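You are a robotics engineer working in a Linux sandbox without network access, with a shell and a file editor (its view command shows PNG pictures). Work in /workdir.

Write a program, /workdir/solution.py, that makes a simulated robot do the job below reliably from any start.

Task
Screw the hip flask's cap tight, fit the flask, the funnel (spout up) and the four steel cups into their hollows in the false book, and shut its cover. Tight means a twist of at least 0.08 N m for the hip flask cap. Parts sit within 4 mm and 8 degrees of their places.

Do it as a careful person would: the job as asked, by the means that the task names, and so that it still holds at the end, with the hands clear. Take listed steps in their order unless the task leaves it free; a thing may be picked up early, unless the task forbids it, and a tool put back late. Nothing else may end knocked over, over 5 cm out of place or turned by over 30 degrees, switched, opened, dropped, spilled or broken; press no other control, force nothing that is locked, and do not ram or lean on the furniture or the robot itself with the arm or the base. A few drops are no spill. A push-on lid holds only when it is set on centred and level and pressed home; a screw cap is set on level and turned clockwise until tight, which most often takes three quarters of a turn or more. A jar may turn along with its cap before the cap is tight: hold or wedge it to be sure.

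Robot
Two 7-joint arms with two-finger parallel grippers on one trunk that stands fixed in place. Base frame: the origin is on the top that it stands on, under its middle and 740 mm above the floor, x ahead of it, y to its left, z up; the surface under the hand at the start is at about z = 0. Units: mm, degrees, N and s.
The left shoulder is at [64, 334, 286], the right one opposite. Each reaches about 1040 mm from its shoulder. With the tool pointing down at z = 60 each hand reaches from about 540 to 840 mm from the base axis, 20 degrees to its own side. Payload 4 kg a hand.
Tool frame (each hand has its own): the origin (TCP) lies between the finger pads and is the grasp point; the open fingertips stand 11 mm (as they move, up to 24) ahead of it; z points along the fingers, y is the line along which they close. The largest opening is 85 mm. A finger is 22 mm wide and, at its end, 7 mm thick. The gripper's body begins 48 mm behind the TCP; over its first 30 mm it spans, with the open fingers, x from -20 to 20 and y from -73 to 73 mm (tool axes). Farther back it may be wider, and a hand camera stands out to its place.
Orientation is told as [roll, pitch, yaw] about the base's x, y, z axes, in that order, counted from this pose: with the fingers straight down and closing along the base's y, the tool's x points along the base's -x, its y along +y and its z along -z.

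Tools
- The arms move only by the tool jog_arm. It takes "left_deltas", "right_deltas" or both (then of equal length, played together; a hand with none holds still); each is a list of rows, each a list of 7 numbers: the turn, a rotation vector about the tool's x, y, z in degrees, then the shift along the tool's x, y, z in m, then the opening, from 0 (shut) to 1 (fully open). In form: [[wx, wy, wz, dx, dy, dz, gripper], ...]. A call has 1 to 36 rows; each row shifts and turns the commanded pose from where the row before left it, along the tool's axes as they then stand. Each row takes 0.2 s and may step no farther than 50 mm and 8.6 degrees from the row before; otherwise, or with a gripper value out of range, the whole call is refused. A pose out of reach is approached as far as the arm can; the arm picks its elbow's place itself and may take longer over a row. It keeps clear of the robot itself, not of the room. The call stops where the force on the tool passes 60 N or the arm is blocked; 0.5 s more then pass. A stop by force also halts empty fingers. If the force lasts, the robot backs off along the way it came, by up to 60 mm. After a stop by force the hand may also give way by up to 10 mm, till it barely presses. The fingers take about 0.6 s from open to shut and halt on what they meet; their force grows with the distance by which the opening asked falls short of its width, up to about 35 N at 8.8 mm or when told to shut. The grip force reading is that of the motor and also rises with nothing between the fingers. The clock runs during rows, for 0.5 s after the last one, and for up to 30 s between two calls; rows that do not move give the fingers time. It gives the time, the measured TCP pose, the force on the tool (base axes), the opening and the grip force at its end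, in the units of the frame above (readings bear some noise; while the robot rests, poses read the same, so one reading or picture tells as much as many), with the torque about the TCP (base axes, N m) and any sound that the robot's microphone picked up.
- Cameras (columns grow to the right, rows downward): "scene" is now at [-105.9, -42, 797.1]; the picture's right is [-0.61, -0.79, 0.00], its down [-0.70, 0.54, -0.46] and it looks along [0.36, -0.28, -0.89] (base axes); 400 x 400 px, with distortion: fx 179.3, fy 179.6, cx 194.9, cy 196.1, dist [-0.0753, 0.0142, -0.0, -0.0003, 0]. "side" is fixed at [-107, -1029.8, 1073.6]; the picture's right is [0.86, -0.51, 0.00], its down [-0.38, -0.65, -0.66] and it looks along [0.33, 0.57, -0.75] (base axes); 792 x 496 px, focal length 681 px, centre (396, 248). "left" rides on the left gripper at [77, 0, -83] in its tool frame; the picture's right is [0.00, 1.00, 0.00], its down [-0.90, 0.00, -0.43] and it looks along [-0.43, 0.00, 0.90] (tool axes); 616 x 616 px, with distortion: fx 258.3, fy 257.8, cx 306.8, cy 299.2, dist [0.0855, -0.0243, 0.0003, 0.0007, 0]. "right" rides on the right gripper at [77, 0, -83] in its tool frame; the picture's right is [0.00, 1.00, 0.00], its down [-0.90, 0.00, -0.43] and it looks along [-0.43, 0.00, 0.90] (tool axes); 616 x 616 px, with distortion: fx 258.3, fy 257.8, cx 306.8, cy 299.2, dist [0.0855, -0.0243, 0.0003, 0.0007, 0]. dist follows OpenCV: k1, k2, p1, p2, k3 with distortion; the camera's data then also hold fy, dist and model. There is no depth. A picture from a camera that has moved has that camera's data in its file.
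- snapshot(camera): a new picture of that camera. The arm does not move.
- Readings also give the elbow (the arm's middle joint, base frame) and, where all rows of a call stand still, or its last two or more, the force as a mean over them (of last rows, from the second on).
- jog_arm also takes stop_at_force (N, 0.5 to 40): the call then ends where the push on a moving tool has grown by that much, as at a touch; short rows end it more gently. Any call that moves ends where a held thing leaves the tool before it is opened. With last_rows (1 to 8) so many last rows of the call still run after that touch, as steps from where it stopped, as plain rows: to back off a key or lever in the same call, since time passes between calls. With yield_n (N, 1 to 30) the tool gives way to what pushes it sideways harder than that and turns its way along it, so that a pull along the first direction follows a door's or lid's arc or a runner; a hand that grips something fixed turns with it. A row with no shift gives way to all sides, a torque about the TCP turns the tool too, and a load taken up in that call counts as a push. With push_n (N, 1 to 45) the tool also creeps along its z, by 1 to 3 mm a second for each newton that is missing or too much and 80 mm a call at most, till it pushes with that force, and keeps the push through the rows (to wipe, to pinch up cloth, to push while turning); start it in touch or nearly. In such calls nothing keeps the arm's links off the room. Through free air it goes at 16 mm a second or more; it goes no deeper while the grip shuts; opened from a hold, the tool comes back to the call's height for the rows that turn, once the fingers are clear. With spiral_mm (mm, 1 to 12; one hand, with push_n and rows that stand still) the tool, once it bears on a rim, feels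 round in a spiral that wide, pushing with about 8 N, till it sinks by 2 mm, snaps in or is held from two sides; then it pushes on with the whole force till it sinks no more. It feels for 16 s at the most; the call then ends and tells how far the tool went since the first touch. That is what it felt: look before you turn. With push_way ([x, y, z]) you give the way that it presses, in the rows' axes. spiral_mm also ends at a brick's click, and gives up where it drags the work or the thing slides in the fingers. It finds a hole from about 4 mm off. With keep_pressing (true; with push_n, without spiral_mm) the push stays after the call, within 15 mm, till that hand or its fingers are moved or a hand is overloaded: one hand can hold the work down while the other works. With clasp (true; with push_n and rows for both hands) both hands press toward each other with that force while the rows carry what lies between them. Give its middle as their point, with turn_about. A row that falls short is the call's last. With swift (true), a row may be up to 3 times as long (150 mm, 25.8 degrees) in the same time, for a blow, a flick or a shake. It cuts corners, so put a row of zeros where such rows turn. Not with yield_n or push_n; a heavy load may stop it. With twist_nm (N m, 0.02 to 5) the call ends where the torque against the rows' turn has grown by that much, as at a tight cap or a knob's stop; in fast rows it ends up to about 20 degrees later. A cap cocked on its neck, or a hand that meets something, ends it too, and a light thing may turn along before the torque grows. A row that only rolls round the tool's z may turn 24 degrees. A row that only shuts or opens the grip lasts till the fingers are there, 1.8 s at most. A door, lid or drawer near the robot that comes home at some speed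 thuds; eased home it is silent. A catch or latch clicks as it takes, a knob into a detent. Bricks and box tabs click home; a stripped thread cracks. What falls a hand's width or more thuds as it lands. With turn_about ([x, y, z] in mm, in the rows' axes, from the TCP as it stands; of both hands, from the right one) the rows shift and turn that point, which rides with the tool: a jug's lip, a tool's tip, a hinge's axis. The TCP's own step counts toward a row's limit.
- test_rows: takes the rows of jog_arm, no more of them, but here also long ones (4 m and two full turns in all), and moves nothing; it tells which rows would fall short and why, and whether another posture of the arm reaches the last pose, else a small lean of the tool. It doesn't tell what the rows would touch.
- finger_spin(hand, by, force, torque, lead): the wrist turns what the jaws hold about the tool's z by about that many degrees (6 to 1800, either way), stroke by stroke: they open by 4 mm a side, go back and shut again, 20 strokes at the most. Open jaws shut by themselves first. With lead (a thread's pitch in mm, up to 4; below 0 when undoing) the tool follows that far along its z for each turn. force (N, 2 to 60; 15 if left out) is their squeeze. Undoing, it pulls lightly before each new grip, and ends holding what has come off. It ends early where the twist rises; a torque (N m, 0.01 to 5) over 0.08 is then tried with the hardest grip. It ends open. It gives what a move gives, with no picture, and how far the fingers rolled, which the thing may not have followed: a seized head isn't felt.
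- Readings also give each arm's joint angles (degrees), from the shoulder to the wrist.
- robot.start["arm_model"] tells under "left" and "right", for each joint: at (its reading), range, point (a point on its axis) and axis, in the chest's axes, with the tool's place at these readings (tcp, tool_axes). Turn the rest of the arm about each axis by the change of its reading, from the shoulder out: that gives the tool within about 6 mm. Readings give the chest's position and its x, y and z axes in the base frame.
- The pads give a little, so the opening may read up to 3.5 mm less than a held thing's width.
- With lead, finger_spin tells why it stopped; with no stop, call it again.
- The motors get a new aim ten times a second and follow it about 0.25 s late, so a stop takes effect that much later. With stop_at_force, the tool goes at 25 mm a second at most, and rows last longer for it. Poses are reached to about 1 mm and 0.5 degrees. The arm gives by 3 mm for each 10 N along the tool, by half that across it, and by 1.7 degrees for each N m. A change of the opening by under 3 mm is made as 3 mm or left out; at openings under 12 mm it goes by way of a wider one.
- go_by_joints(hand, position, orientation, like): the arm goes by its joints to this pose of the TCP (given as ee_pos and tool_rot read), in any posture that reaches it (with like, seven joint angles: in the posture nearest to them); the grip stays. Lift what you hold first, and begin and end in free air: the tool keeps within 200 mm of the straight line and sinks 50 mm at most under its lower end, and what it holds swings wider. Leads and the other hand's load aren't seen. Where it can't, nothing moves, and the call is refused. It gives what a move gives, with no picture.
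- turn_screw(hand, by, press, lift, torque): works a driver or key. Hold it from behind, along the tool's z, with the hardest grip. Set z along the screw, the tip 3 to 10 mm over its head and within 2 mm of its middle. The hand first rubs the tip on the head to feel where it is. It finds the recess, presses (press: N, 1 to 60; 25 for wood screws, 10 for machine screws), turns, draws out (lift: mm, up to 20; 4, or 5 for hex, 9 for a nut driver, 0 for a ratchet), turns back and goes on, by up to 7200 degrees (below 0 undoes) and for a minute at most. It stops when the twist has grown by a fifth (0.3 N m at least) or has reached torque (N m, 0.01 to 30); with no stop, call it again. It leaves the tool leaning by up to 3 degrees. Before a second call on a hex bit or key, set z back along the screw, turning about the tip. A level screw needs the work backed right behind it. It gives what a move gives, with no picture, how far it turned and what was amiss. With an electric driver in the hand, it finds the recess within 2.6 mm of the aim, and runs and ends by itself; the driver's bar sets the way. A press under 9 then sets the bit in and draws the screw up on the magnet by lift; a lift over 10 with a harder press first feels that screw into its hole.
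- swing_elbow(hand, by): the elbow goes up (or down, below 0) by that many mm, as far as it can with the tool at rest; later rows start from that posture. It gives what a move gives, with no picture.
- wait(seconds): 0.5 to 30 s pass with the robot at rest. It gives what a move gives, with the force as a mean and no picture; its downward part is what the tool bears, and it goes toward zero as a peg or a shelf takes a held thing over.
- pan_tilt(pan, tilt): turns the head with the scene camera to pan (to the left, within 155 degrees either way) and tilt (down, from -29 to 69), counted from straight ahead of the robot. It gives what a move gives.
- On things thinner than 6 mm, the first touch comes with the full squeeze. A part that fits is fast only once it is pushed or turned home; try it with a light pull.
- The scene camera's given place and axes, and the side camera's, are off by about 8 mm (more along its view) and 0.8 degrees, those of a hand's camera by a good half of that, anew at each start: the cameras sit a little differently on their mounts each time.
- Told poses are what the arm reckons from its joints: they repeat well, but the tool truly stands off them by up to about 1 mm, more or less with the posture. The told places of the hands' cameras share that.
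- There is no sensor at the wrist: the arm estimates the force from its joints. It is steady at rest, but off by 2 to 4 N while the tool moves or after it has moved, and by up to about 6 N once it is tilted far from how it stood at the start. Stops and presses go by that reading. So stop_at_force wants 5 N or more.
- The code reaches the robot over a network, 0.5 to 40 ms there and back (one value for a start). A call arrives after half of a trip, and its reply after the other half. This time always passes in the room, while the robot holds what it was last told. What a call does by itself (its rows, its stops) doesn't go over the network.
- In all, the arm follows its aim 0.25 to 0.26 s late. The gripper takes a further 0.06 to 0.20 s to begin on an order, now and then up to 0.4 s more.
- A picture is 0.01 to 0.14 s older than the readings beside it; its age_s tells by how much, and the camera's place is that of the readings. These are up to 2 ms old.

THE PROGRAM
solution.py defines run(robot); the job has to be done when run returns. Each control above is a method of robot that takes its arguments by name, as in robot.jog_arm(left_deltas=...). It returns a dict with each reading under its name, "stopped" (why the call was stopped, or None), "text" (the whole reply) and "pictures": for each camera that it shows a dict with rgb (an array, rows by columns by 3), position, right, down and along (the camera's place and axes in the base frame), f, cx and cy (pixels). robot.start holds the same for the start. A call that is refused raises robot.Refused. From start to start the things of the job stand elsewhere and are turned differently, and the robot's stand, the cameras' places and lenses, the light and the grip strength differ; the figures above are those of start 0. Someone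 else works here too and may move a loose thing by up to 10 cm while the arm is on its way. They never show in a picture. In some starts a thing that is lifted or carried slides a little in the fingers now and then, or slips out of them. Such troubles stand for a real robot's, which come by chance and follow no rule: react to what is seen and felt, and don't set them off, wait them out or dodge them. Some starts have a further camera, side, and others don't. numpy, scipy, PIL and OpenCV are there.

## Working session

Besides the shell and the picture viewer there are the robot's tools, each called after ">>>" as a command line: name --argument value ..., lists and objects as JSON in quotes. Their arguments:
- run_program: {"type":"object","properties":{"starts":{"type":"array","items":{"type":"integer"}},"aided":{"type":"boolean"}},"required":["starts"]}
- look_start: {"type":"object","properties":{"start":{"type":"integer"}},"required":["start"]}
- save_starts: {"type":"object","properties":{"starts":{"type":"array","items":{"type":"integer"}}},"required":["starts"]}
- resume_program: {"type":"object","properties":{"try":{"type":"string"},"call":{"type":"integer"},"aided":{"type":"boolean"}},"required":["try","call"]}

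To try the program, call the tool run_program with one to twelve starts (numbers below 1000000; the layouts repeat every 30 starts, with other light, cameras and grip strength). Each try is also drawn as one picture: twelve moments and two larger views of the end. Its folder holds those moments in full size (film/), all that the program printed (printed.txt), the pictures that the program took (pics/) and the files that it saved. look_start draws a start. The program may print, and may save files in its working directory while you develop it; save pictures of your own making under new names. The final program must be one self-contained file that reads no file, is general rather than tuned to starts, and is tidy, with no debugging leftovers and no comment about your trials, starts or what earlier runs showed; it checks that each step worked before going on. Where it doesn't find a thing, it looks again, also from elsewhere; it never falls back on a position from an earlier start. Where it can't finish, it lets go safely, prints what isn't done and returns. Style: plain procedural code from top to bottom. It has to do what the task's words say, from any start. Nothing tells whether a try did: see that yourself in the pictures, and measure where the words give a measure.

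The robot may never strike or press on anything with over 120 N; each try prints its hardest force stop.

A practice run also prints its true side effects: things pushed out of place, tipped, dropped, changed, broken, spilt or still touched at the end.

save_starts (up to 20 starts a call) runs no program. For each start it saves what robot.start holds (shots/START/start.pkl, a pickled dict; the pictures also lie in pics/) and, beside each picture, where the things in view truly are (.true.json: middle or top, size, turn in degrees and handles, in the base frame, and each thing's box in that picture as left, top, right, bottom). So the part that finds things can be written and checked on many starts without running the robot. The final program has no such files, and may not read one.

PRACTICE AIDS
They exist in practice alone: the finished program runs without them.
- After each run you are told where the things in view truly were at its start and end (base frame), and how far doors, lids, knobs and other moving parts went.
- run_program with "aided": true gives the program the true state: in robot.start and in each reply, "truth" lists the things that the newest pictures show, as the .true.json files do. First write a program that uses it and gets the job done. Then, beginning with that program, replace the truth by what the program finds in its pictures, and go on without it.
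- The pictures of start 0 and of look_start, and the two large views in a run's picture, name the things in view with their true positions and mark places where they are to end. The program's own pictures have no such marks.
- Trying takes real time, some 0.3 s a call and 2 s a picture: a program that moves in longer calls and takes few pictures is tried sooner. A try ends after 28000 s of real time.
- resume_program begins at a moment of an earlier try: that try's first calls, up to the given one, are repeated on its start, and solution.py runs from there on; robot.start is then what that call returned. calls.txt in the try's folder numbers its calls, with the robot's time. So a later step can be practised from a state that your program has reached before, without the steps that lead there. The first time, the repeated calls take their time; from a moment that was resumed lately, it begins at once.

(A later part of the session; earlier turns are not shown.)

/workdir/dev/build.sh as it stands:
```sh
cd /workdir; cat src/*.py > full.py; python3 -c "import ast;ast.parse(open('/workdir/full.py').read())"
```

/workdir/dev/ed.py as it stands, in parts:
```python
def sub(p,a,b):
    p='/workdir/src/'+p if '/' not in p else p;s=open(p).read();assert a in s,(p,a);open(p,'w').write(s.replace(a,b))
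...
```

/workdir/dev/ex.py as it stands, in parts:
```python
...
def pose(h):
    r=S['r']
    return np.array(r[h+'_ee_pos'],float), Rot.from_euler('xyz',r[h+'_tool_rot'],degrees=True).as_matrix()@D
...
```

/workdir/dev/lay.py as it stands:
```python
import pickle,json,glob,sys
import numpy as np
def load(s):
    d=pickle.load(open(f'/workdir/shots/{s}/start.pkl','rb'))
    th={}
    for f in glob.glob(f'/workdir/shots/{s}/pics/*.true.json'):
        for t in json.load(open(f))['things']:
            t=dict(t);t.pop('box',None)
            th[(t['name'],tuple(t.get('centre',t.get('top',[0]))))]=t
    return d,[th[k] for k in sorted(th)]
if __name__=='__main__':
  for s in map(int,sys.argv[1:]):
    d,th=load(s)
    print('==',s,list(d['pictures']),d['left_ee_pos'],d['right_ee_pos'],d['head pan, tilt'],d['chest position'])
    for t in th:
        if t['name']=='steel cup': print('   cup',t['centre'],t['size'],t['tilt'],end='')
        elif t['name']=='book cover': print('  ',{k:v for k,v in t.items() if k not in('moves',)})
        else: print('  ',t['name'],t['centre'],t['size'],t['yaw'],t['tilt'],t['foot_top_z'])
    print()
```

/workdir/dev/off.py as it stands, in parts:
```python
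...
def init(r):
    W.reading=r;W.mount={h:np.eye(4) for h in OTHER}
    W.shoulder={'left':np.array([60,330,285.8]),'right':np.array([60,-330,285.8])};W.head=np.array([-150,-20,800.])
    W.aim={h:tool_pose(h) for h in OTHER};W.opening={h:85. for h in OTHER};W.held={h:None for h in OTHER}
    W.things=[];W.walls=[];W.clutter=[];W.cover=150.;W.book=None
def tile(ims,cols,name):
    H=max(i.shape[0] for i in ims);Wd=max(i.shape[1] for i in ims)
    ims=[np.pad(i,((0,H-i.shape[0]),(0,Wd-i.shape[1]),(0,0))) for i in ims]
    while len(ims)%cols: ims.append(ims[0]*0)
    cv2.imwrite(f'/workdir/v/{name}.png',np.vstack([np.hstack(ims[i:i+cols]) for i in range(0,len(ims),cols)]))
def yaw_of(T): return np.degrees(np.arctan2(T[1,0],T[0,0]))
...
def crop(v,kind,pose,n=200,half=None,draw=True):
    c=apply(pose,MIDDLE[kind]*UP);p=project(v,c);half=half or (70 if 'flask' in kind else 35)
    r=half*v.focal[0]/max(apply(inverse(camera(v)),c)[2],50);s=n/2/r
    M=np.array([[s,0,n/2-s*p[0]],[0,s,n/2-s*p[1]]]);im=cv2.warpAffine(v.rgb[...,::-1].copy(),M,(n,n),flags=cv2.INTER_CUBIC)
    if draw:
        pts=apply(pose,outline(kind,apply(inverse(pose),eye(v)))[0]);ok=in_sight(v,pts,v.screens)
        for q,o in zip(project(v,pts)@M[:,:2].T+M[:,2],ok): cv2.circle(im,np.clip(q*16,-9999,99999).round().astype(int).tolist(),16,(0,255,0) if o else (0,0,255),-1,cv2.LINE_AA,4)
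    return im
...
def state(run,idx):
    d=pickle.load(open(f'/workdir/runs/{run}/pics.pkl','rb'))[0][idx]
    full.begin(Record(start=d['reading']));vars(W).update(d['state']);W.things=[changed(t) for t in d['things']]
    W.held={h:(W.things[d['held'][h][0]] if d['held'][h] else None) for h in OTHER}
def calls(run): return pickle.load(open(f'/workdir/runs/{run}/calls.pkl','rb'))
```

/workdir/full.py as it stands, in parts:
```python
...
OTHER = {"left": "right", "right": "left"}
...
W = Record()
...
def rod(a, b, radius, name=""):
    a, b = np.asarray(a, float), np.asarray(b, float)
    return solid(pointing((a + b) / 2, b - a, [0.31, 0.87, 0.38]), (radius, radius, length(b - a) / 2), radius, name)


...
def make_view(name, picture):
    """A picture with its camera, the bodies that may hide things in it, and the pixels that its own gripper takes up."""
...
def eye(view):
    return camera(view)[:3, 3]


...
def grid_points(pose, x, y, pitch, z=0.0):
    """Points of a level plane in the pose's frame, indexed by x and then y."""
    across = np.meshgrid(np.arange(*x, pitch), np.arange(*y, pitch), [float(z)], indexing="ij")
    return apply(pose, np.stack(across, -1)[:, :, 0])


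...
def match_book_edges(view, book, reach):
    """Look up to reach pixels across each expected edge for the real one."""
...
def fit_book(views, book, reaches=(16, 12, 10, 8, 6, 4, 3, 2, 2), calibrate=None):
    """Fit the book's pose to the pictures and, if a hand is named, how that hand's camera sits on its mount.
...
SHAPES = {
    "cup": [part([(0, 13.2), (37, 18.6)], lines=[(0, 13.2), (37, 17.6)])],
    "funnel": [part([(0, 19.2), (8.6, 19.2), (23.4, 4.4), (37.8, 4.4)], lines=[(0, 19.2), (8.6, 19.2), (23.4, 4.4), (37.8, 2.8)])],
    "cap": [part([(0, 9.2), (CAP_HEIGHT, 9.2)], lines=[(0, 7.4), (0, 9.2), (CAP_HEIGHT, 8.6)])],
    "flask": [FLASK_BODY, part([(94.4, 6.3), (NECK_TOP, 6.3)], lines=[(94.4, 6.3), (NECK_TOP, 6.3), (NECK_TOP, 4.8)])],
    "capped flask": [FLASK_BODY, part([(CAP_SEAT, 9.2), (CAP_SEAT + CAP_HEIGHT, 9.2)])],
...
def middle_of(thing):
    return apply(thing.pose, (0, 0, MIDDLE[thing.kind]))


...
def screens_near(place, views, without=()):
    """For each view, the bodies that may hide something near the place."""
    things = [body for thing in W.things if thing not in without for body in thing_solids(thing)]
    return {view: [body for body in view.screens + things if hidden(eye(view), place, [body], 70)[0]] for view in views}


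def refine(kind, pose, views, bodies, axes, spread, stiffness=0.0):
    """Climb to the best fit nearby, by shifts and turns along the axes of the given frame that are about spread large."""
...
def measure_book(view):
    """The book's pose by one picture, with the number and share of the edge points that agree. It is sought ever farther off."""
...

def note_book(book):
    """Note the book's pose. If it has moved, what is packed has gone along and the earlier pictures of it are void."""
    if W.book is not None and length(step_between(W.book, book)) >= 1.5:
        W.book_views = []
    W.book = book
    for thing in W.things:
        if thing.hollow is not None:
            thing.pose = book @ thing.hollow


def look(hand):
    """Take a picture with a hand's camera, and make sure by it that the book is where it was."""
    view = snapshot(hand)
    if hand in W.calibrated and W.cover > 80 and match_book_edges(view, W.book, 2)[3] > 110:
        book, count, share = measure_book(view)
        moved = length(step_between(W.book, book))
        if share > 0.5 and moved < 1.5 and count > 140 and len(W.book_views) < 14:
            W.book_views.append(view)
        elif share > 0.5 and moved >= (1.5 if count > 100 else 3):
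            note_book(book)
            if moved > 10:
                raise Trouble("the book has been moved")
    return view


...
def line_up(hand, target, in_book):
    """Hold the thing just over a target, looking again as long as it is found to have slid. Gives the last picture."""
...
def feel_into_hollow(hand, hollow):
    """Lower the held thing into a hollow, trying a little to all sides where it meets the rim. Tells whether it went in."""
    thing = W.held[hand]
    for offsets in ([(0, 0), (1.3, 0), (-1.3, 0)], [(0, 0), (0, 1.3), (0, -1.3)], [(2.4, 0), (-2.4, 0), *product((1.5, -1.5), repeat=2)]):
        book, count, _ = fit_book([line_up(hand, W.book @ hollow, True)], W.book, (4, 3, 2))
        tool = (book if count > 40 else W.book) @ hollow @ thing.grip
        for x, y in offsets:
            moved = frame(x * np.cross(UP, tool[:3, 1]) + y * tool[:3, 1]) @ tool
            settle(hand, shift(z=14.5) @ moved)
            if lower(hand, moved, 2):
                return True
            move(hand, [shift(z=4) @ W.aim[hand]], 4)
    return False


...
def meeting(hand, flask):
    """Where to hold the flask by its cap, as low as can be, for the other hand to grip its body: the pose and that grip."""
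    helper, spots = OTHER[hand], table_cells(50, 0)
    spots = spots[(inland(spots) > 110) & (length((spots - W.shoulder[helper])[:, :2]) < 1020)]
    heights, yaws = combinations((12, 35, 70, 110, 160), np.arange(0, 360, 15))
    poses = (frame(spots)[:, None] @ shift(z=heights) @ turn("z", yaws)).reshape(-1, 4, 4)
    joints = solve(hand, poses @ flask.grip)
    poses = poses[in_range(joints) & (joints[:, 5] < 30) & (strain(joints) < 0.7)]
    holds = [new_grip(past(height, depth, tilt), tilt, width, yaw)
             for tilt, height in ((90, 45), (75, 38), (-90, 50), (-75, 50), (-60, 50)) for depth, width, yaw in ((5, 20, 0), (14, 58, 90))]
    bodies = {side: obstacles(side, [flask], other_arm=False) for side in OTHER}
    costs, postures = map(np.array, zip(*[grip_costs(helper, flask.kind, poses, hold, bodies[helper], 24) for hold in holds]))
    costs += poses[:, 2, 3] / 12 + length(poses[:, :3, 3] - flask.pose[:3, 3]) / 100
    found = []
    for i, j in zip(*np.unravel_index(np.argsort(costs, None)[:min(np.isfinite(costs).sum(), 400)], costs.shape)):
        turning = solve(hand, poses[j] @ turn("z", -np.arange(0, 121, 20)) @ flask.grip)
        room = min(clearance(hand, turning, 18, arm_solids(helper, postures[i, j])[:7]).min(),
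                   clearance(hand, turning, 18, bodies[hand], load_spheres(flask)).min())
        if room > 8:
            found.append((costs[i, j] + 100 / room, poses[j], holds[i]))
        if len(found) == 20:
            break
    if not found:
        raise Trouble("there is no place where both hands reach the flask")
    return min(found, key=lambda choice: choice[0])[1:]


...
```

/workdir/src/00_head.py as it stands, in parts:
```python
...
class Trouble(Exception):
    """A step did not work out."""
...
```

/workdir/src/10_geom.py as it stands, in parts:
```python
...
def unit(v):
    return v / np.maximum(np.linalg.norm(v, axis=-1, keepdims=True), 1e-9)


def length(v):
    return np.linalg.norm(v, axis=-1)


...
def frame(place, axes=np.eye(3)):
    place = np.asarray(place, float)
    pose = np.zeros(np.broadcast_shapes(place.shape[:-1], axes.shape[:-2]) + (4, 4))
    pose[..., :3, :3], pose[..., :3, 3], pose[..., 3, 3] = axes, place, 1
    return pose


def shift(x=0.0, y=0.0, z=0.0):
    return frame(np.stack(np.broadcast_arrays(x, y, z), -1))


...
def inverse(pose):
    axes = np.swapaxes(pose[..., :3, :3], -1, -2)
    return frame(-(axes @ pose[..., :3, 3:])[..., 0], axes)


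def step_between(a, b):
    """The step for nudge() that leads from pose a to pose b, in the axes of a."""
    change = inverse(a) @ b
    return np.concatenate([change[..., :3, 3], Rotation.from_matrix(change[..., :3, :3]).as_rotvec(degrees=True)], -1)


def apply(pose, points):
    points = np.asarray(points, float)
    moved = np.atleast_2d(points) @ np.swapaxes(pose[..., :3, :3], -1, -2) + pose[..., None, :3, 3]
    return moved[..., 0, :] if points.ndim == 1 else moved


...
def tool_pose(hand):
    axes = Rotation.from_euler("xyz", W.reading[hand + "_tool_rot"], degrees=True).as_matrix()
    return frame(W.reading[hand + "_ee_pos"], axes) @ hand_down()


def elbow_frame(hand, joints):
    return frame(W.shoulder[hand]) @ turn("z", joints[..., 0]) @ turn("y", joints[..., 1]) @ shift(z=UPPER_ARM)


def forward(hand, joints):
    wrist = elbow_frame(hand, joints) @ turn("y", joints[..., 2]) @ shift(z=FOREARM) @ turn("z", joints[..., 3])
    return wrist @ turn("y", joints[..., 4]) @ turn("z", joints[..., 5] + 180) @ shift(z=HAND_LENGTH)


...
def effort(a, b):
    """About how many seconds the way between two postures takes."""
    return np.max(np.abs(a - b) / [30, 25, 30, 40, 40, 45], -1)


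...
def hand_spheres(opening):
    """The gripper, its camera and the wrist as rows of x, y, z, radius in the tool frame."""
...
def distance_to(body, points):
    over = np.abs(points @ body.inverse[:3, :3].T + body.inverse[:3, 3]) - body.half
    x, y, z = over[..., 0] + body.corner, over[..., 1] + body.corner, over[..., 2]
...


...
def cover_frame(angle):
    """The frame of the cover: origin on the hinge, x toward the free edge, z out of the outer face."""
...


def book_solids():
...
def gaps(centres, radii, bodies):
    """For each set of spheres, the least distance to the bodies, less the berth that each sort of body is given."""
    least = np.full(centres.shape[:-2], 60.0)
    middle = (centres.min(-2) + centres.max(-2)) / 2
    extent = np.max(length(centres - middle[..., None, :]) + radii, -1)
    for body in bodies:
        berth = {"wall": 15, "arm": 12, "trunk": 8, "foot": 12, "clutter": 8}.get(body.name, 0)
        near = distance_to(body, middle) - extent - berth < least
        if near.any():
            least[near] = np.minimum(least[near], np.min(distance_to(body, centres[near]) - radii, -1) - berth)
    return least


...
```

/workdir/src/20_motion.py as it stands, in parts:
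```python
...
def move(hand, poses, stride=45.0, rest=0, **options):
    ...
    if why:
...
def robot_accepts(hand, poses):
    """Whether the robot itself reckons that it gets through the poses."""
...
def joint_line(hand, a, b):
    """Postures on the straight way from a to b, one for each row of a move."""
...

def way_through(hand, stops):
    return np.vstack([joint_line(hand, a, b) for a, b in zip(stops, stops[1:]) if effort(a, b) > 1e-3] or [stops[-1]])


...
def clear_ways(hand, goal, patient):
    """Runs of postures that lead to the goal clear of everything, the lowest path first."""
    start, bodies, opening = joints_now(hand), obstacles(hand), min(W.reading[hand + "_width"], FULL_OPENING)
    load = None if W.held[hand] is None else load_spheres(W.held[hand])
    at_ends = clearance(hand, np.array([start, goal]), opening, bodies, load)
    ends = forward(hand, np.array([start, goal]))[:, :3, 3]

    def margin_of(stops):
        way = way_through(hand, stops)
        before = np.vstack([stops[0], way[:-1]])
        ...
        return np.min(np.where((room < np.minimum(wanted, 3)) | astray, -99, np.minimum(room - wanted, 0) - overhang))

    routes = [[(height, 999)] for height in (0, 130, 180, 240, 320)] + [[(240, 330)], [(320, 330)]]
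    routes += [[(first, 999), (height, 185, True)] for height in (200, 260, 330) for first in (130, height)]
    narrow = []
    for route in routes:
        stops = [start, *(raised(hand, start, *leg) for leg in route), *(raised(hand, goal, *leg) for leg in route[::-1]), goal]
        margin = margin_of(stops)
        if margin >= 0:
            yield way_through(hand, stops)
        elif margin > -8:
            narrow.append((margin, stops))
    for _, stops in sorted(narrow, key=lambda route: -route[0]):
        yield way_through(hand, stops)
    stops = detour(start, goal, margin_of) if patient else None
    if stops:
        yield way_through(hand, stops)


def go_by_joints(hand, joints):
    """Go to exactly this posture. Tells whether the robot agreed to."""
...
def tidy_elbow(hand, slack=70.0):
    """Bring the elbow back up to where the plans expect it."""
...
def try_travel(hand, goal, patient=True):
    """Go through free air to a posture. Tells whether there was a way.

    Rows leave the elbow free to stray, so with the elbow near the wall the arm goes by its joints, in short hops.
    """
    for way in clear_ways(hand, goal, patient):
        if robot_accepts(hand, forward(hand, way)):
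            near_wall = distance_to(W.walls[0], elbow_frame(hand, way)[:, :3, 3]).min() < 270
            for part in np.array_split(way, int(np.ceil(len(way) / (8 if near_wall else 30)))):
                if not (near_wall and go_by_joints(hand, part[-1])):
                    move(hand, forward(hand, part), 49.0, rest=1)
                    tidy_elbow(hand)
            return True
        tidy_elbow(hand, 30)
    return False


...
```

```bash
cd /workdir && cat dev/rec.py dev/off.py dev/lg.sh dev/sol_dev.py; ls runs | tail -30; ls runs/034_start115
```

```text
# dev wrapper: records every picture with readings, truth and program state
import resource,copy,sys,pickle,time,traceback; sys.path.insert(0,'/workdir')
import full
from full import *
np.set_printoptions(precision=1,suppress=True,linewidth=170)
CALLS=[];NC=[0];PICS=[];TRUTH={}
def yaw_of(T): return np.degrees(np.arctan2(T[1,0],T[0,0]))
class Spy:
    def __init__(s,r): s.r=r;s.start=r.start;s.Refused=r.Refused
    def __getattr__(s,n):
        def f(**k):
            NC[0]+=1
            try: o=getattr(s.r,n)(**k)
            except s.Refused as e: print('   REFUSED',n,e);raise
            if n=='test_rows' and 'fall short' in o['text']: log('TEST',len(list(k.values())[0]),o['text'][-200:].replace('\n',' '))
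            if n in('go_by_joints','swing_elbow'): log(n,k['hand'],'->',o['time'])
            if 'left_elbow' in o:
                CALLS.append((NC[0],n,{a:b for a,b in o.items() if a not in('pictures','text','arm_model')},{h:W.held[h] and W.held[h].kind for h in OTHER}));slides(o)
            if n=='snapshot':
                d=dict(o['pictures'][k['camera']]);d['rgb']=cv2.imencode('.png',np.asarray(d['rgb']))[1]
                d.update(cam=k['camera'],truth=o.get('truth'),reading={a:b for a,b in W.reading.items() if a not in('pictures','truth','arm_model')},
                  book=W.book,cover=W.cover,tag=[f.name for f in traceback.extract_stack()[-6:-2]],things=[Record(**{**vars(t),'views':[]}) for t in W.things],held={h:[i for i,t in enumerate(W.things) if t is W.held[h]] for h in OTHER},mount=dict(W.mount),grips=copy.deepcopy(W.grip),call=NC[0],
                  state=copy.deepcopy({a:b for a,b in vars(W).items() if a not in('robot','reading','things','held','book_views','truth')}))
                PICS.append(d);W.truth=o.get('truth')
            return o
        return f
def save():
    pickle.dump(CALLS,open('calls.pkl','wb'))
    pickle.dump((PICS,{k:getattr(W,k) for k in('mount','table','table_x','table_y','grain','walls','book') if hasattr(W,k)}),open('pics.pkl','wb'))
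def guarded(main,robot):
    t=time.time()
    try: main(Spy(robot))
    except Exception: print(traceback.format_exc()[-900:])
    save();print('real',round(time.time()-t),'sim',W.reading['time'],'MB',resource.getrusage(0).ru_maxrss//1024)
KIND={'hip flask':'flask','hip flask cap':'cap','small steel funnel':'funnel','steel cup':'cup'}
def true_thing(t):
    k=KIND[t['name']];half={'flask':53,'cap':7.5,'funnel':19,'cup':18.5}[k]
    T=turn('z',t['yaw'])@turn('x',t['tilt']);T=frame(t['centre'])@T@shift(z=-half)
    return new_thing(k,T)
def all_truth():
    D={}
    for p in PICS:
        for t in p['truth'] or []:
            if t['name'] in KIND: D[(t['name'],round(t['centre'][0]/10),round(t['centre'][1]/10))]=t
    return [true_thing(t) for t in D.values()]

def err(t):
    T=[x for x in (getattr(W,'truth',None) or []) if KIND.get(x['name'])==t.kind.split()[-1]]
    if not T: return ''
    c=apply(t.pose,UP*{'flask':53,'cap':7.5,'funnel':19,'cup':18.5}[t.kind.split()[-1]]);x=min(T,key=lambda x:length(c-x['centre']))
    return f"err{c-x['centre']} tilt {angle_between(t.pose[:3,2],UP):.0f}/{x['tilt']}"
def extra(r): return {k:str(v).replace('stopped in row','row').replace('the force on the tool changed by as much as was asked','FORCE').split('; the commanded')[0] for k,v in r.items() if not k.startswith(('left_','right_','chest','head','text','truth','pictures','time','stopped in','arm_model','hardest','stops so')) and 'allow a turn' not in k and v}
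def show(h,tag='',*a):
    r=W.reading;print(tag,r['time'],r[h+'_ee_pos'],'F',r[h+'_wrist_force'],'Tz',r[h+'_wrist_torque'][2],'w',r[h+'_width'],extra(r) or '',*a)
LOG=[]
PEAK=[0]
def log(*a):
    m=resource.getrusage(0).ru_maxrss//1024
    if m>PEAK[0]+60: PEAK[0]=m;a+=('MB',m)
    LOG.append(' '.join(map(str,(W.reading['time'],)+a)));open('log.txt','a').write(LOG[-1]+'\n')
SCORES=[]
def hook(name,after):
    f=getattr(full,name)
    def g(*a,**k):
        t=time.time()
        try: r=f(*a,**k)
        except Trouble as e: log(name,'TROUBLE',e,np.round(SCORES[-2:],2).tolist());raise
        m=after(r,*a,**k)
        if m is not None: log(name,m,f'({time.time()-t:.0f}s)' if time.time()-t>2 else '')
        return r
    setattr(full,name,g);globals()[name]=g
hook('refine',lambda r,*a,**k:SCORES.append(r[1]))
hook('check_resting',lambda r,h,t:f"{t.kind} {np.round(SCORES[-2:],2).tolist()} {err(t)}")
hook('check_held',lambda r,h:f"{SCORES[-1]:.2f} w{W.reading[h+'_width']} {step_between(W.held[h].grip,W.grip[h].pose)[[0,1,2,4]]} {err(W.held[h])} pic{len(PICS)-1}")
hook('plan_carry',lambda r,t,*a,**k:'NONE' if np.isinf(r.cost) else f"{t.kind} {np.int32(t.pose[:3,3])} {r.hand} tilt {r.grip.tilt} w{r.grip.width} cost {r.cost:.0f} cover {r.cover:.0f} final {r.final} to {np.int32(r.target[:3,3])}")
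hook('identify',lambda r,p,v,c:f"{np.int32(p[:2])} {r[0].kind} {angle_between(r[0].pose[:3,2],UP):.0f} {r[1]:.2f} n{len(r[0].views)}" if r[0] and r[1]>.36 else None)
hook('note_grip',lambda r,h,t,g,p:REL.clear() or log('take',h,t.kind,'tilt',g.tilt,'w',W.reading[h+'_width']))
#{W.reading[h+'_width']} f{W.reading[h+'_finger_force']}")
hook('take_reading',lambda r,h,rep:f"{h} {rep[h+'_ee_pos']} {extra(rep)}" if extra(rep) else None)
hook('find_things',lambda r,*a:f"missing {missing()} pics {len(PICS)}")
hook('fit_fallen',lambda r,k,v,s:f"{k} {r[1]:.2f} {np.int32(apply(inverse(W.book),middle_of(r[0])))} {err(r[0])} pics {len(PICS)}")
hook('swing_cover',lambda r,e:f"{r} {e}")
hook('refit_camera',lambda r,h:f"{h} {step_between(np.eye(4),W.mount[h])}")
hook('meeting',lambda r,*a:f"{np.int32(r[0][:3,3])} tilt {r[1].tilt} w{r[1].width}")
hook('detour',lambda r,a,b,m:f"{'NOWAY' if r is None else len(r)} {a} {b}")

hook('cover_angle',lambda r,v:f"{r[0]} {r[1]:.2f}")
hook('press_cover',lambda r,h,f:f"{r:.1f}")
hook('sits_in_hollow',lambda r,t,v,l:f"{t.kind} {SCORES[-1]:.2f} {r}")
hook('back_off',lambda r:'')
hook('tighten_cap',lambda r:str([(t['centre'][2],t['yaw']) for t in W.truth or [] if 'flask' in t['name']]))
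hook('set_cap_on',lambda r,h,f,c:f"z{c.pose[2,3]:.1f} "+str([(t['centre'][2],t['yaw']) for t in W.truth or [] if 'flask' in t['name']]))
hook('fit_held',lambda r,*a:SCORES.append(r[1]))
def checkpoint(name):
    pickle.dump({k:v for k,v in vars(W).items() if k!='robot'},open(f'/workdir/dev/ck_{name}.pkl','wb'));print('CHECKPOINT',name,NC[0])
def restore(name,robot):
    vars(W).update(pickle.load(open(f'/workdir/dev/ck_{name}.pkl','rb')));W.robot=robot
hook('start_cap',lambda r:f"{np.round(SCORES[-2:],2).tolist()}")
hook('set_down',lambda r,h,t,b:f"{h} {np.int32(t[:3,3])}")

REL={}
def slides(o):
    for h in OTHER:
        t=W.held[h]
        if t is None or o[h+'_finger_force']<8: REL.pop(h,None);continue
        T=frame(o[h+'_ee_pos'],Rotation.from_euler('xyz',o[h+'_tool_rot'],degrees=True).as_matrix())@hand_down()
        X=[x for x in o.get('truth') or [] if KIND.get(x['name'])==t.kind.split()[-1]]
        if not X: continue
        x=min(X,key=lambda x:length(T[:3,3]-x['centre']));r=np.r_[apply(inverse(T),x['centre']),x['tilt']-angle_between((T@inverse(t.first_grip))[:3,2],UP)]
        if h in REL and (length(r[:3]-REL[h][:3])>2.5 or abs(r[3]-REL[h][3])>4): log('SLIDE',t.kind,r-REL[h],'down',-T[2,:3],'w',o[h+'_width'])
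        REL[h]=r
def revive(run,idx,robot):
    d=pickle.load(open(f'/workdir/runs/{run}/pics.pkl','rb'))[0][idx]
    full.begin(Record(start=d['reading']));vars(W).update(d['state']);W.robot=robot;W.things=d['things']
    W.held={h:(W.things[d['held'][h][0]] if d['held'][h] else None) for h in OTHER}
import sys,pickle,time,glob; sys.path.insert(0,'/workdir')
import full
from full import *
from lay import load
np.set_printoptions(precision=1,suppress=True,linewidth=170)
def init(r):
    W.reading=r;W.mount={h:np.eye(4) for h in OTHER}
    W.shoulder={'left':np.array([60,330,285.8]),'right':np.array([60,-330,285.8])};W.head=np.array([-150,-20,800.])
    W.aim={h:tool_pose(h) for h in OTHER};W.opening={h:85. for h in OTHER};W.held={h:None for h in OTHER}
    W.things=[];W.walls=[];W.clutter=[];W.cover=150.;W.book=None
def tile(ims,cols,name):
    H=max(i.shape[0] for i in ims);Wd=max(i.shape[1] for i in ims)
    ims=[np.pad(i,((0,H-i.shape[0]),(0,Wd-i.shape[1]),(0,0))) for i in ims]
    while len(ims)%cols: ims.append(ims[0]*0)
    cv2.imwrite(f'/workdir/v/{name}.png',np.vstack([np.hstack(ims[i:i+cols]) for i in range(0,len(ims),cols)]))
def yaw_of(T): return np.degrees(np.arctan2(T[1,0],T[0,0]))
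def loadrun(path,upto=None):
    if not path.startswith('/'): path=glob.glob(f'/workdir/runs/{path}')[0]
    P,S=pickle.load(open(path+'/pics.pkl','rb'));init(P[0]['reading']);W.__dict__.update(S);V=[]
    mount=W.mount
    for d in P[:upto]:
        d['rgb']=cv2.imdecode(d['rgb'],1);W.reading=d['reading'];W.cover=d['cover'];W.book=d['book'];W.things=d['things'] if isinstance(d['things'],list) else [];W.mount=d.get('mount',mount)
        v=make_view(d['cam'],d);v.truth=d['truth'];v.tag=d['tag'];v.reading=d['reading'];v.d=d;v.book=d['book'];V.append(v)
    W.views=V;W.book=S['book'] if upto is None else W.book;return V
def small(v,n=300): return cv2.resize(v.rgb[...,::-1],(n,n),interpolation=cv2.INTER_AREA)
KIND={'hip flask':'flask','hip flask cap':'cap','small steel funnel':'funnel','steel cup':'cup'}
def truths(V):
    D={}
    for v in V:
        for t in v.truth or []:
            if t['name'] in KIND: D[(t['name'],round(t['centre'][0]/10),round(t['centre'][1]/10))]=t
    return list(D.values())
def crop(v,kind,pose,n=200,half=None,draw=True):
    c=apply(pose,MIDDLE[kind]*UP);p=project(v,c);half=half or (70 if 'flask' in kind else 35)
    r=half*v.focal[0]/max(apply(inverse(camera(v)),c)[2],50);s=n/2/r
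    M=np.array([[s,0,n/2-s*p[0]],[0,s,n/2-s*p[1]]]);im=cv2.warpAffine(v.rgb[...,::-1].copy(),M,(n,n),flags=cv2.INTER_CUBIC)
    if draw:
        pts=apply(pose,outline(kind,apply(inverse(pose),eye(v)))[0]);ok=in_sight(v,pts,v.screens)
        for q,o in zip(project(v,pts)@M[:,:2].T+M[:,2],ok): cv2.circle(im,np.clip(q*16,-9999,99999).round().astype(int).tolist(),16,(0,255,0) if o else (0,0,255),-1,cv2.LINE_AA,4)
    return im
def recal(V):
    h=V[0].name;U=[v for v in V if v.name==h and fit_book([v],W.book,(4,3))[1]>120];W.book=fit_book(U,W.book,(4,3,2,2),h)[0]
def state(run,idx):
    d=pickle.load(open(f'/workdir/runs/{run}/pics.pkl','rb'))[0][idx]
    full.begin(Record(start=d['reading']));vars(W).update(d['state']);W.things=[changed(t) for t in d['things']]
    W.held={h:(W.things[d['held'][h][0]] if d['held'][h] else None) for h in OTHER}
def calls(run): return pickle.load(open(f'/workdir/runs/{run}/calls.pkl','rb'))
# lg.sh RUN from to
awk -v a=${2:-0} -v b=${3:-9999} '$1>=a && $1<=b' /workdir/runs/$1/log.txt | grep -v "identify\|refit_cam" | sed "s/take_reading //; s/check_//; s/{'stopped': //; s/(right hand): //; s/(left hand): //; s/  */ /g; s/capped flask/G/; s/plan_carry/PLAN/" | cut -c1-${4:-190}
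import sys; sys.path.insert(0,'/workdir/dev')
from rec import *
def run(robot): guarded(full.run,robot)
031_start7
031_start8
032_start17
032_start20
032_start22
032_start25
033_start62
033_start66
033_start70
033_start71
033_start72
033_start76
033_start78
033_start79
033_start81
033_start83
033_start84
033_start86
034_start104
034_start107
034_start110
034_start112
034_start115
034_start117
034_start62
034_start72
034_start90
034_start93
034_start94
034_start99
calls.pkl
calls.txt
film
film.png
log.txt
pics
pics.pkl
printed.txt
solution.py
```

```bash
cd /workdir; sh dev/lg.sh 034_start115 120 200 170; cat > dev/i1.py <<'E'
from off import *
C=calls('034_start115')
for n,name,o,h in C:
    if 140<o['time']<185:
        b=[t for t in o.get('truth') or [] if 'book' in t['name']]
        print(n,name,o['time'],np.int32(o['right_ee_pos']),np.int32(o['right_joint angles']),np.int32(o['right_elbow']),'|',np.int32(o['left_ee_pos']),np.int32(o['left_joint angles']),np.int32(o['left_elbow']),[ (t['name'][-6:],t.get('centre')) for t in b][:2])
E
cd dev && python3 i1.py | cut -c1-330
```

```text
122.3 set_cap_on z99.1 [(53.0, -92.0), (124.0, -26.0)] (31s)
133.8 take right G tilt 0 w 18.5
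133.8 start_cap [0.13, 0.58] (292s)
133.8 meeting [ 661 -446 35] tilt -75 w20 (14s)
147.0 held 0.68 w18.5 [-1.6 -0.2 0.9 0.2] err[-0.3 -0.4 0.4] tilt 0/0 pic20 
151.4 detour 5 [-30. -17.6 114.4 0. 83.2 90. ] [ -38.8 75.2 55.7 -118.8 40.6 -43.3] (3s)
151.4 go_by_joints left -> 155.2
155.2 go_by_joints left -> 157.7
157.7 go_by_joints left -> 160.3
160.3 go_by_joints left -> 162.2
162.2 go_by_joints left -> 163.9
163.9 go_by_joints left -> 165.4
172.9 take left G tilt -75 w 20.0
76 jog_arm 147.0 [ 661 -444  156] [-5 49 11 59 -9 73 74] [ 376 -367  561] | [219 237 340] [ 30 -17   0 114   0  83  90] [-48 399 687] [('e book', [296.0, -274.0, 24.0]), (' cover', [428.0, -378.0, 94.0])]
78 jog_arm 148.2 [ 662 -444  156] [-5 49 11 59 -9 73 74] [ 377 -367  560] | [219 237 340] [ 30 -17   0 114   0  83  90] [-48 399 687] [('e book', [296.0, -274.0, 24.0]), (' cover', [428.0, -378.0, 94.0])]
79 jog_arm 149.2 [ 663 -445  158] [-5 49 11 58 -8 73 74] [ 376 -367  561] | [219 237 340] [ 30 -17   0 114   0  83  90] [-48 399 687] [('e book', [296.0, -274.0, 24.0]), (' cover', [428.0, -378.0, 94.0])]
80 jog_arm 150.1 [ 663 -445  158] [-5 49 11 58 -8 73 74] [ 376 -367  561] | [219 237 340] [ 30 -17   0 114   0  83  90] [-48 399 687] [('e book', [296.0, -274.0, 24.0]), (' cover', [428.0, -378.0, 94.0])]
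81 jog_arm 151.4 [ 663 -445  158] [-5 49 11 58 -8 73 74] [ 376 -367  561] | [219 237 340] [ 30 -17   0 114   0  83  90] [-47 399 686] [('e book', [296.0, -274.0, 24.0]), (' cover', [428.0, -378.0, 94.0])]
83 go_by_joints 155.2 [ 662 -445  158] [-5 48 11 59 -8 73 74] [ 375 -368  562] | [174  86 321] [ 33  -1  -2 111 -25  80  53] [ 52 342 705] [('e book', [296.0, -274.0, 24.0]), (' cover', [428.0, -378.0, 94.0])]
84 go_by_joints 157.7 [ 662 -445  158] [-5 48 11 59 -8 73 74] [ 375 -368  562] | [139 -51 322] [ 40  13  -1 109 -49  77  17] [139 269 695] [('e book', [296.0, -274.0, 24.0]), (' cover', [428.0, -378.0, 94.0])]
85 go_by_joints 160.3 [ 662 -445  158] [-5 48 11 59 -8 73 74] [ 375 -368  562] | [ 133 -178  310] [ 45  29  -2 107 -74  73 -18] [208 184 651] [('e book', [296.0, -274.0, 24.0]), (' cover', [428.0, -378.0, 94.0])]
86 go_by_joints 162.2 [ 662 -445  158] [-5 48 11 59 -8 73 74] [ 375 -368  562] | [ 368 -315  261] [ 42  46  -1  87 -94  57 -23] [289 129 576] [('e book', [296.0, -274.0, 24.0]), (' cover', [428.0, -378.0, 94.0])]
87 go_by_joints 163.9 [ 662 -445  158] [-5 48 11 59 -8 73 74] [ 375 -368  562] | [ 605 -340  180] [  38   63    0   68 -115   41  -28] [359 102 475] [('e book', [296.0, -274.0, 24.0]), (' cover', [428.0, -378.0, 94.0])]
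88 go_by_joints 165.4 [ 662 -445  158] [-5 48 11 59 -8 73 74] [ 375 -368  562] | [ 643 -362  113] [  38   75    0   55 -118   41  -45] [381  80 393] [('e book', [300.0, -278.0, 39.0]), (' cover', [440.0, -388.0, 79.0])]
89 jog_arm 168.8 [ 662 -445  158] [-5 48 11 59 -8 73 74] [ 376 -368  562] | [ 656 -428   89] [  42   86    3   30 -107   33  -63] [372  49 313] [('e book', [295.0, -274.0, 24.0]), (' cover', [427.0, -378.0, 94.0])]
90 jog_arm 169.8 [ 662 -445  158] [-5 48 11 59 -8 73 74] [ 376 -368  562] | [ 656 -428   90] [  42   86    3   30 -107   33  -63] [372  49 313] [('e book', [295.0, -274.0, 24.0]), (' cover', [427.0, -378.0, 94.0])]
91 jog_arm 170.7 [ 662 -445  158] [-5 48 11 59 -8 73 74] [ 376 -368  562] | [ 657 -428   89] [  42   86    3   30 -107   34  -64] [371  48 310] [('e book', [295.0, -274.0, 24.0]), (' cover', [427.0, -378.0, 94.0])]
92 jog_arm 171.6 [ 662 -445  158] [-5 48 11 59 -8 73 74] [ 376 -368  562] | [ 657 -428   90] [  42   86    3   30 -107   33  -63] [372  49 312] [('e book', [295.0, -274.0, 24.0]), (' cover', [427.0, -378.0, 94.0])]
93 jog_arm 172.9 [ 662 -445  158] [-5 48 11 59 -8 73 74] [ 375 -368  562] | [ 657 -428   90] [  42   86    3   30 -107   33  -63] [372  49 312] [('e book', [295.0, -274.0, 24.0]), (' cover', [427.0, -378.0, 94.0])]
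94 jog_arm 179.2 [ 661 -446  157] [  12   56   58   62  -46   82 -128] [ 408 -264  512] | [ 657 -428   90] [  42   86    3   30 -107   34  -63] [372  49 312] [('e book', [295.0, -274.0, 24.0]), (' cover', [427.0, -378.0, 94.0])]
95 jog_arm 180.4 [ 660 -446  158] [  12   56   58   62  -46   82 -128] [ 407 -263  512] | [ 657 -428   89] [  42   86    3   30 -107   33  -63] [372  49 312] [('e book', [295.0, -274.0, 24.0]), (' cover', [427.0, -378.0, 94.0])]
```

```bash
cd /workdir/dev && cat > i1.py <<'E'
from off import *
C=calls('034_start115')
state('034_start115',20)
print(W.book[:3,3],yaw_of(W.book),W.cover)
cov=book_solids()[-1]
for n,name,o,h in C:
    if n in (86,87,88,89):
        W.reading=o;T=tool_pose('left');S=hand_spheres(o['left_width']);c=apply(T,S[:,:3]);d=distance_to(cov,c)-S[:,3]
        i=np.argsort(d)[:3]
        print(n,o['left_wrist_force'],[(S[j].round().tolist(),round(d[j],1),apply(inverse(cover_frame(W.cover)),c[j]).round().tolist()) for j in i])
        # nearest cover points in tool frame
        pts=grid_points(cover_frame(W.cover),(0,181),(-122,123),2,-3).reshape(-1,3);q=apply(inverse(T),pts);r=length(q[:,:2]);j=np.argmin(r+1000*(q[:,2]<-330));print('   nearest to axis',q[j],r[j])
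        j=np.argmin(length(q-[0,0,-309.5]));print('   nearest to wrist',q[j],length(q[j]-[0,0,-309.5]))
        el=np.array(o['left_elbow']);wr=apply(T,(0,0,-309.5));print('   forearm',distance_to(rod(el,wr,1),pts).min())
E
python3 i1.py; ls ../runs/034_start115/film
```

```text
[ 297.7 -273.9    0. ] 141.99104615924963 150.0
86 [0.1, -3.8, 3.3] [([82.0, 0.0, -95.0, 21.0], np.float64(134.5), [69.0, -129.0, -158.0]), ([8.0, 26.0, 19.0, 4.0], np.float64(164.2), [125.0, -4.0, -171.0]), ([8.0, 26.0, 12.0, 4.0], np.float64(167.2), [124.0, -10.0, -174.0])]
   nearest to axis [103.7  18.2 205.4] 105.26294569147771
   nearest to wrist [220.5  -6.1 -22. ] 362.4355525711959
   forearm 361.9947063724253
87 [3.5, -3.8, 2.4] [([13.0, -30.0, -22.0, 7.0], np.float64(21.9), [194.0, -135.0, -24.0]), ([7.0, -40.0, -23.0, 7.0], np.float64(22.4), [190.0, -126.0, -30.0]), ([7.0, -30.0, -15.0, 6.0], np.float64(24.3), [201.0, -128.0, -24.0])]
   nearest to axis [ 31.9 -46.8  -8.7] 56.61879546064446
   nearest to wrist [  83.2 -120.2  -61.7] 287.7273391640503
   forearm 287.010368079842
88 [7.7, -3.2, 7.8] [([0.0, -51.0, -58.0, 12.0], np.float64(3.9), [179.0, -135.0, 12.0]), ([0.0, -54.0, -74.0, 12.0], np.float64(8.6), [170.0, -143.0, 2.0]), ([0.0, -49.0, -42.0, 12.0], np.float64(9.7), [189.0, -128.0, 22.0])]
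   nearest to axis [-13.1 -66.3 -58.7] 67.55391661864546
   nearest to wrist [  59.8 -123.2 -118.2] 235.27215642345692
   forearm 234.40950029559278
89 [3.9, -3.0, 1.7] [([0.0, 0.0, -112.0, 43.0], np.float64(20.6), [209.0, -164.0, 40.0]), ([0.0, 0.0, -150.0, 42.0], np.float64(24.7), [189.0, -187.0, 17.0]), ([0.0, -54.0, -74.0, 12.0], np.float64(37.3), [202.0, -99.0, 47.0])]
   nearest to axis [ -19.1  -62.2 -129.4] 65.03823364912854
   nearest to wrist [  32.5 -102.9 -171.3] 175.30852986800758
   forearm 174.40356804918298
00_0s.png
01_19s.png
02_55s.png
03_94s.png
04_112s.png
05_149s.png
06_179s.png
07_262s.png
08_310s.png
09_366s.png
10_458s.png
11_528s.png
```

```bash
cd /workdir/dev && cat > i2.py <<'E'
from off import *
import sys
rows=[];lu=[]
rng=np.random.default_rng(0)
for run in sorted(glob.glob('/workdir/runs/034_*'))[int(sys.argv[1])::2]:
    P,S=pickle.load(open(run+'/pics.pkl','rb'));init(P[0]['reading']);W.__dict__.update(S)
    for i,d in enumerate(P):
        if d['cam'] not in OTHER or d['cam'] not in d['state']['calibrated'] or d['cover']<80: continue
        d=dict(d);d['rgb']=cv2.imdecode(d['rgb'],1);W.reading=d['reading'];W.cover=d['cover'];W.book=d['book'];W.things=d['things'];W.mount=d['mount']
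        v=make_view(d['cam'],d);n=match_book_edges(v,W.book,2)[3]
        b=[t for t in d['truth'] or [] if t['name'].endswith('book')]
        if n<30 or not b: continue
        book,count,share=measure_book(v) if n>110 else fit_book([v],W.book,(5,3,2))
        e=eye(v)-apply(W.book,(0,0,25));err=length(book[:2,3]-b[0]['centre'][:2])
        rows.append((length(e)**2/e[2],n,count,share,err,length(step_between(W.book,book))))
        if 'feel_into_hollow' in d['tag'] or ('line_up' in d['tag'] and length(v.tool[:2,3]-W.book[:2,3])<120):
            a=rng.uniform(0,7);off=book@shift(6*np.cos(a),6*np.sin(a));w=fit_book([v],off)
            lu.append((n,count,share,err,length(step_between(W.book,book)),w[1],w[2],length(step_between(book,w[0]))))
pickle.dump((rows,lu),open(f'i2_{sys.argv[1]}.pkl','wb'))
E
(python3 i2.py 0 & python3 i2.py 1; wait); python3 - <<'E'
import pickle,numpy as np
np.set_printoptions(precision=2,suppress=True,linewidth=170)
R=[];L=[]
for k in '01':
    r,l=pickle.load(open(f'i2_{k}.pkl','rb'));R+=r;L+=l
R=np.array(R);L=np.array(L)
g=R[(R[:,1]>110)&(R[:,3]>.5)]
for a,b in((0,200),(200,300),(300,400),(400,600),(600,900),(900,1500),(1500,9999)):
    s=g[(g[:,0]>=a)&(g[:,0]<b)]
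    if len(s):print(a,b,len(s),'err',np.percentile(s[:,4],[50,90,100]),'moved',np.percentile(s[:,5],[50,90,100]))
print(len(L));print(np.percentile(L,[0,2,10,50,90,98,100],axis=0))
E
```

```text
0 200 53 err [0.93 2.49 3.06] moved [0.89 2.89 4.36]
200 300 67 err [1.34 2.41 3.87] moved [0.6  1.7  5.59]
300 400 49 err [1.25 2.53 3.82] moved [0.72 2.   5.04]
400 600 50 err [1.44 2.77 4.43] moved [0.77 1.95 6.45]
600 900 55 err [1.73 3.37 5.29] moved [1.48 2.86 4.07]
900 1500 18 err [1.89 4.5  4.93] moved [3.08 5.25 5.5 ]
1500 9999 1 err [5.24 5.24 5.24] moved [3.67 3.67 3.67]
151
[[ 58.     7.     0.1    0.16   0.06  36.     0.52   0.  ]
 [ 62.    13.     0.18   0.23   0.15  39.     0.55   0.  ]
 [ 84.    52.     0.62   0.37   0.25  55.     0.61   0.  ]
 [151.   118.     0.79   1.31   0.71 118.     0.79   0.01]
 [211.   184.     0.92   2.71   3.22 184.     0.92   0.04]
 [227.   205.     0.96   3.61   8.65 205.     0.96   5.23]
 [238.   219.     0.99   8.5   12.26 219.     0.99  12.18]]
```

```bash
cd /workdir && cat dev/ed.py && cat > dev/p70.py <<'E'
from ed import *
f='20_motion'
sub(f,'''    """Runs of postures that lead to the goal clear of everything, the lowest path first."""''','''    """Lists of stops that lead to the goal clear of everything, the lowest path first."""''')
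sub(f,'''        if margin >= 0:
            yield way_through(hand, stops)''','''        if margin >= 0:
            yield stops''')
sub(f,'''-route[0]):
        yield way_through(hand, stops)''','''-route[0]):
        yield stops''')
sub(f,'''    if stops:
        yield way_through(hand, stops)''','''    if stops:
        yield stops''')
sub(f,'''    for way in clear_ways(hand, goal, patient):
        if robot_accepts(hand, forward(hand, way)):
            near_wall = distance_to(W.walls[0], elbow_frame(hand, way)[:, :3, 3]).min() < 270
            for part in np.array_split(way, int(np.ceil(len(way) / (8 if near_wall else 30)))):
                if not (near_wall and go_by_joints(hand, part[-1])):
                    move(hand, forward(hand, part), 49.0, rest=1)
                    tidy_elbow(hand)
''','''    for stops in clear_ways(hand, goal, patient):
        way = way_through(hand, stops)
        if robot_accepts(hand, forward(hand, way)):
            near_wall = distance_to(W.walls[0], elbow_frame(hand, way)[:, :3, 3]).min() < 270
            for leg in legs(hand, stops) if near_wall else [way]:
                for hop in np.array_split(leg, int(np.ceil(len(leg) / (8 if near_wall else 30)))):
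                    if not (near_wall and go_by_joints(hand, hop[-1])):
                        move(hand, forward(hand, hop), 49.0, rest=1)
                        tidy_elbow(hand)
''')
sub(f,'''def way_through(hand, stops):
    return np.vstack([joint_line(hand, a, b) for a, b in zip(stops, stops[1:]) if effort(a, b) > 1e-3] or [stops[-1]])
''','''def legs(hand, stops):
    return [joint_line(hand, a, b) for a, b in zip(stops, stops[1:]) if effort(a, b) > 1e-3] or [stops[-1][None]]


def way_through(hand, stops):
    return np.vstack(legs(hand, stops))
''')
sub('10_geom','''"foot": 12, "clutter": 8}''','''"foot": 12, "cover": 4}''')
sub('80_cap','''hold, bodies[helper], 24) for hold''','''hold, bodies[helper], 24, 8) for hold''')
f='60_look'
sub(f,'''        moved = length(step_between(W.book, book))
        if share > 0.5 and moved < 1.5 and count > 140 and len(W.book_views) < 14:
            W.book_views.append(view)
        elif share > 0.5 and moved >= (1.5 if count > 100 else 3):
''','''        moved, sight = length(step_between(W.book, book)), eye(view) - apply(book, INSERT_TOP * UP)
        doubt = max(sight @ sight / (150 * sight[2]), 1.5 if count > 100 else 3)
        if share > 0.5 and moved < 1.5 and count > 140 and len(W.book_views) < 14:
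            W.book_views.append(view)
        elif share > 0.5 and moved >= doubt:
''')
f='70_carry'
sub(f,'''        book, count, _ = fit_book([line_up(hand, W.book @ hollow, True)], W.book, (4, 3, 2))
        tool = (book if count > 40 else W.book) @ hollow @ thing.grip
''','''        book, count, share = measure_book(line_up(hand, W.book @ hollow, True))
        if count < 30 or share < 0.45:
            book = W.book
        elif length(step_between(W.book, book)) > 2.5:
            book_has_moved(book)
        tool = book @ hollow @ thing.grip
''')
f='60_look'
sub(f,'''            note_book(book)
            if moved > 10:
                raise Trouble("the book has been moved")
    return view
''','''            book_has_moved(book)
    return view
''')
sub(f,'''def look(hand):''','''def book_has_moved(book):
    """Note the book's new pose, and give up the present step if that is far from the old one."""
    moved = length(step_between(W.book, book))
    note_book(book)
    if moved > 10:
        raise Trouble("the book has been moved")


def look(hand):''')
E
cd dev && python3 p70.py; cat c1.py; ls -la checks.pkl
```

```text
def sub(p,a,b):
    p='/workdir/src/'+p if '/' not in p else p;s=open(p).read();assert a in s,(p,a);open(p,'w').write(s.replace(a,b))
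def cut(p,a,b,new):
    p='/workdir/src/'+p if '/' not in p else p;s=open(p).read();i=s.index(a);j=s.index(b,i) if b else len(s);open(p,'w').write(s[:i]+new+s[j:])
# dataset of the cup checks
from off import *
D=[]
for run in sorted(glob.glob('/workdir/runs/03[134]_*')):
    try: P=pickle.load(open(run+'/pics.pkl','rb'))[0]
    except FileNotFoundError: continue
    for i,d in enumerate(P):
        if d['tag'][-2] in('check_resting','check_held'): D.append((run[-12:],i,d))
pickle.dump(D,open('checks.pkl','wb'));print(len(D))
-rw-r--r-- 1 agent agent 560911345 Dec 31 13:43 checks.pklTraceback (most recent call last):
  File "/workdir/dev/p70.py", line 3, in <module>
    sub(f,'''    """Runs of postures that lead to the goal clear of everything, the lowest path first."""''','''    """Lists of stops that lead to the goal clear of everything, the lowest path first."""''')
    ~~~^^^^^^^^^^^^^^^^^^^^^^^^^^^^^^^^^^^^^^^^^^^^^^^^^^^^^^^^^^^^^^^^^^^^^^^^^^^^^^^^^^^^^^^^^^^^^^^^^^^^^^^^^^^^^^^^^^^^^^^^^^^^^^^^^^^^^^^^^^^^^^^^^^^^^^^^^^^^^^^^^^^^^^^^^^^^^^^^^^^^^^^^^^^^^^^^^^^^^^^
  File "/workdir/dev/ed.py", line 2, in sub
    p='/workdir/src/'+p if '/' not in p else p;s=open(p).read();assert a in s,(p,a);open(p,'w').write(s.replace(a,b))
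                                                 ~~~~^^^
FileNotFoundError: [Errno 2] No such file or directory: '/workdir/src/20_motion'
```

```bash
cd /workdir/dev && cat > ed.py <<'E'
def path(p): return p if '/' in p else '/workdir/src/'+p+'.py'*(not p.endswith('.py'))
def sub(p,a,b):
    p=path(p);s=open(p).read();assert a in s,(p,a);open(p,'w').write(s.replace(a,b))
def cut(p,a,b,new):
    p=path(p);s=open(p).read();i=s.index(a);j=s.index(b,i) if b else len(s);open(p,'w').write(s[:i]+new+s[j:])
E
python3 p70.py && cd .. && sh dev/build.sh && cd dev && cat > c2.py <<'E'
# single-view cup fits (resting): error against truth for variants of the rim lines
from off import *
D=[x for x in pickle.load(open('checks.pkl','rb')) if x[2]['tag'][-2]=='check_resting' and x[2]['tag'][-3]=='take']
out=[]
for run,i,d in D:
    h=d['cam'];W.reading=d['reading'];T=tool_pose(h)@shift(z=70)
    t=min(d['things'],key=lambda t:length(middle_of(t)-T[:3,3]))
    if t.kind=='cup' and t.pose[2,2]>.99 and d['truth']: out.append((run,i,d,t))
pickle.dump(out,open('cups_rest.pkl','wb'));print(len(out))
E
python3 c2.py; cat > c3.py <<'E'
from off import *
D=pickle.load(open('cups_rest.pkl','rb'))
init(D[0][2]['reading'])
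VAR={'one':[(0,13.2),(37,17.6)],'two':[(0,13.2),(37,16.8),(37,18.6)],'two2':[(0,13.2),(37,17.1),(37,18.4)],'out':[(0,13.2),(37,18.4)],'in':[(0,13.2),(37,16.9)]}
E={k:[] for k in VAR};ims=[]
for run,i,d,t in D:
    d=dict(d);d['rgb']=cv2.imdecode(d['rgb'],1);W.reading=d['reading'];W.cover=d['cover'];W.book=d['book'];W.things=d['things'];W.mount=d['mount']
    v=make_view(d['cam'],d);axes=frame(middle_of(t));b=screens_near(axes[:3,3],[v],[t])
    X=[x for x in d['truth'] if x['name']=='steel cup']
    x=min(X,key=lambda x:length(axes[:3,3]-x['centre']))
    if length(axes[:3,3]-x['centre'])>6: continue
    for k,l in VAR.items():
        SHAPES['cup'][0].lines=l
        p,s=refine('cup',t.pose,[v],b,axes,(2.5,2.5,0,0,0,0),0.004)
        e=p[:3,3]-x['centre'];e[2]=0;fw=unit((axes[:3,3]-eye(v))*(1,1,0))
        E[k].append((length(e),s,e@fw,length(p[:3,3]-t.pose[:3,3])))
        if k=='one' and length(e)>2.3 and len(ims)<12: ims+=[crop(v,'cup',p,260,30,False),crop(v,'cup',p,260,30)];print(run,i,e)
for k,e in E.items():
    e=np.array(e);np.set_printoptions(precision=2);print(k,len(e),np.percentile(e[:,0],[50,90,98,100]),'score',np.percentile(e[:,1],[0,5,50]),'bias',e[:,2].mean().round(2),e[:,2].std().round(2),'moved',np.percentile(e[:,3],[50,90,100]))
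tile(ims,4,'a')
E
python3 c3.py
```

```text
0Traceback (most recent call last):
  File "/workdir/dev/c3.py", line 3, in <module>
    init(D[0][2]['reading'])
         ~^^^
IndexError: list index out of range
```

```bash
cd /workdir/dev && cat > c2.py <<'E'
from off import *
from collections import Counter
D=pickle.load(open('checks.pkl','rb'));print(Counter(tuple(x[2]['tag']) for x in D))
out=[];held=[]
for run,i,d in D:
    h=d['cam'];W.reading=d['reading'];T=tool_pose(h)@shift(z=70)
    if d['tag'][-2]=='check_resting':
        t=min(d['things'],key=lambda t:length(middle_of(t)-T[:3,3]))
        if t.kind=='cup' and t.pose[2,2]>.99 and d['truth']: out.append((run,i,d,t))
    elif d['held'][h] and d['things'][d['held'][h][0]].kind=='cup' and d['truth']: held.append((run,i,d,d['things'][d['held'][h][0]]))
pickle.dump(out,open('cups_rest.pkl','wb'));pickle.dump(held,open('cups_held.pkl','wb'));print(len(out),len(held))
E
python3 c2.py; python3 c3.py
```

```text
Counter({('line_up', 'g', 'check_held', 'look'): 487, ('take', 'g', 'check_resting', 'look'): 239, ('take', 'g', 'check_held', 'look'): 174, ('set_down', 'g', 'check_resting', 'look'): 63, ('set_cap_on', 'g', 'check_held', 'look'): 58, ('lift', 'g', 'check_held', 'look'): 57, ('hold_body', 'g', 'check_held', 'look'): 29, ('tighten_cap', 'g', 'check_held', 'look'): 29})
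144 403Traceback (most recent call last):
  File "/workdir/dev/c3.py", line 8, in <module>
    v=make_view(d['cam'],d);axes=frame(middle_of(t));b=screens_near(axes[:3,3],[v],[t])
                                                       ~~~~~~~~~~~~^^^^^^^^^^^^^^^^^^^^
  File "/workdir/full.py", line 943, in screens_near
    things = [body for thing in W.things if thing not in without for body in thing_solids(thing)]
                                            ^^^^^^^^^^^^^^^^^^^^
ValueError: The truth value of an array with more than one element is ambiguous. Use a.any() or a.all()
```

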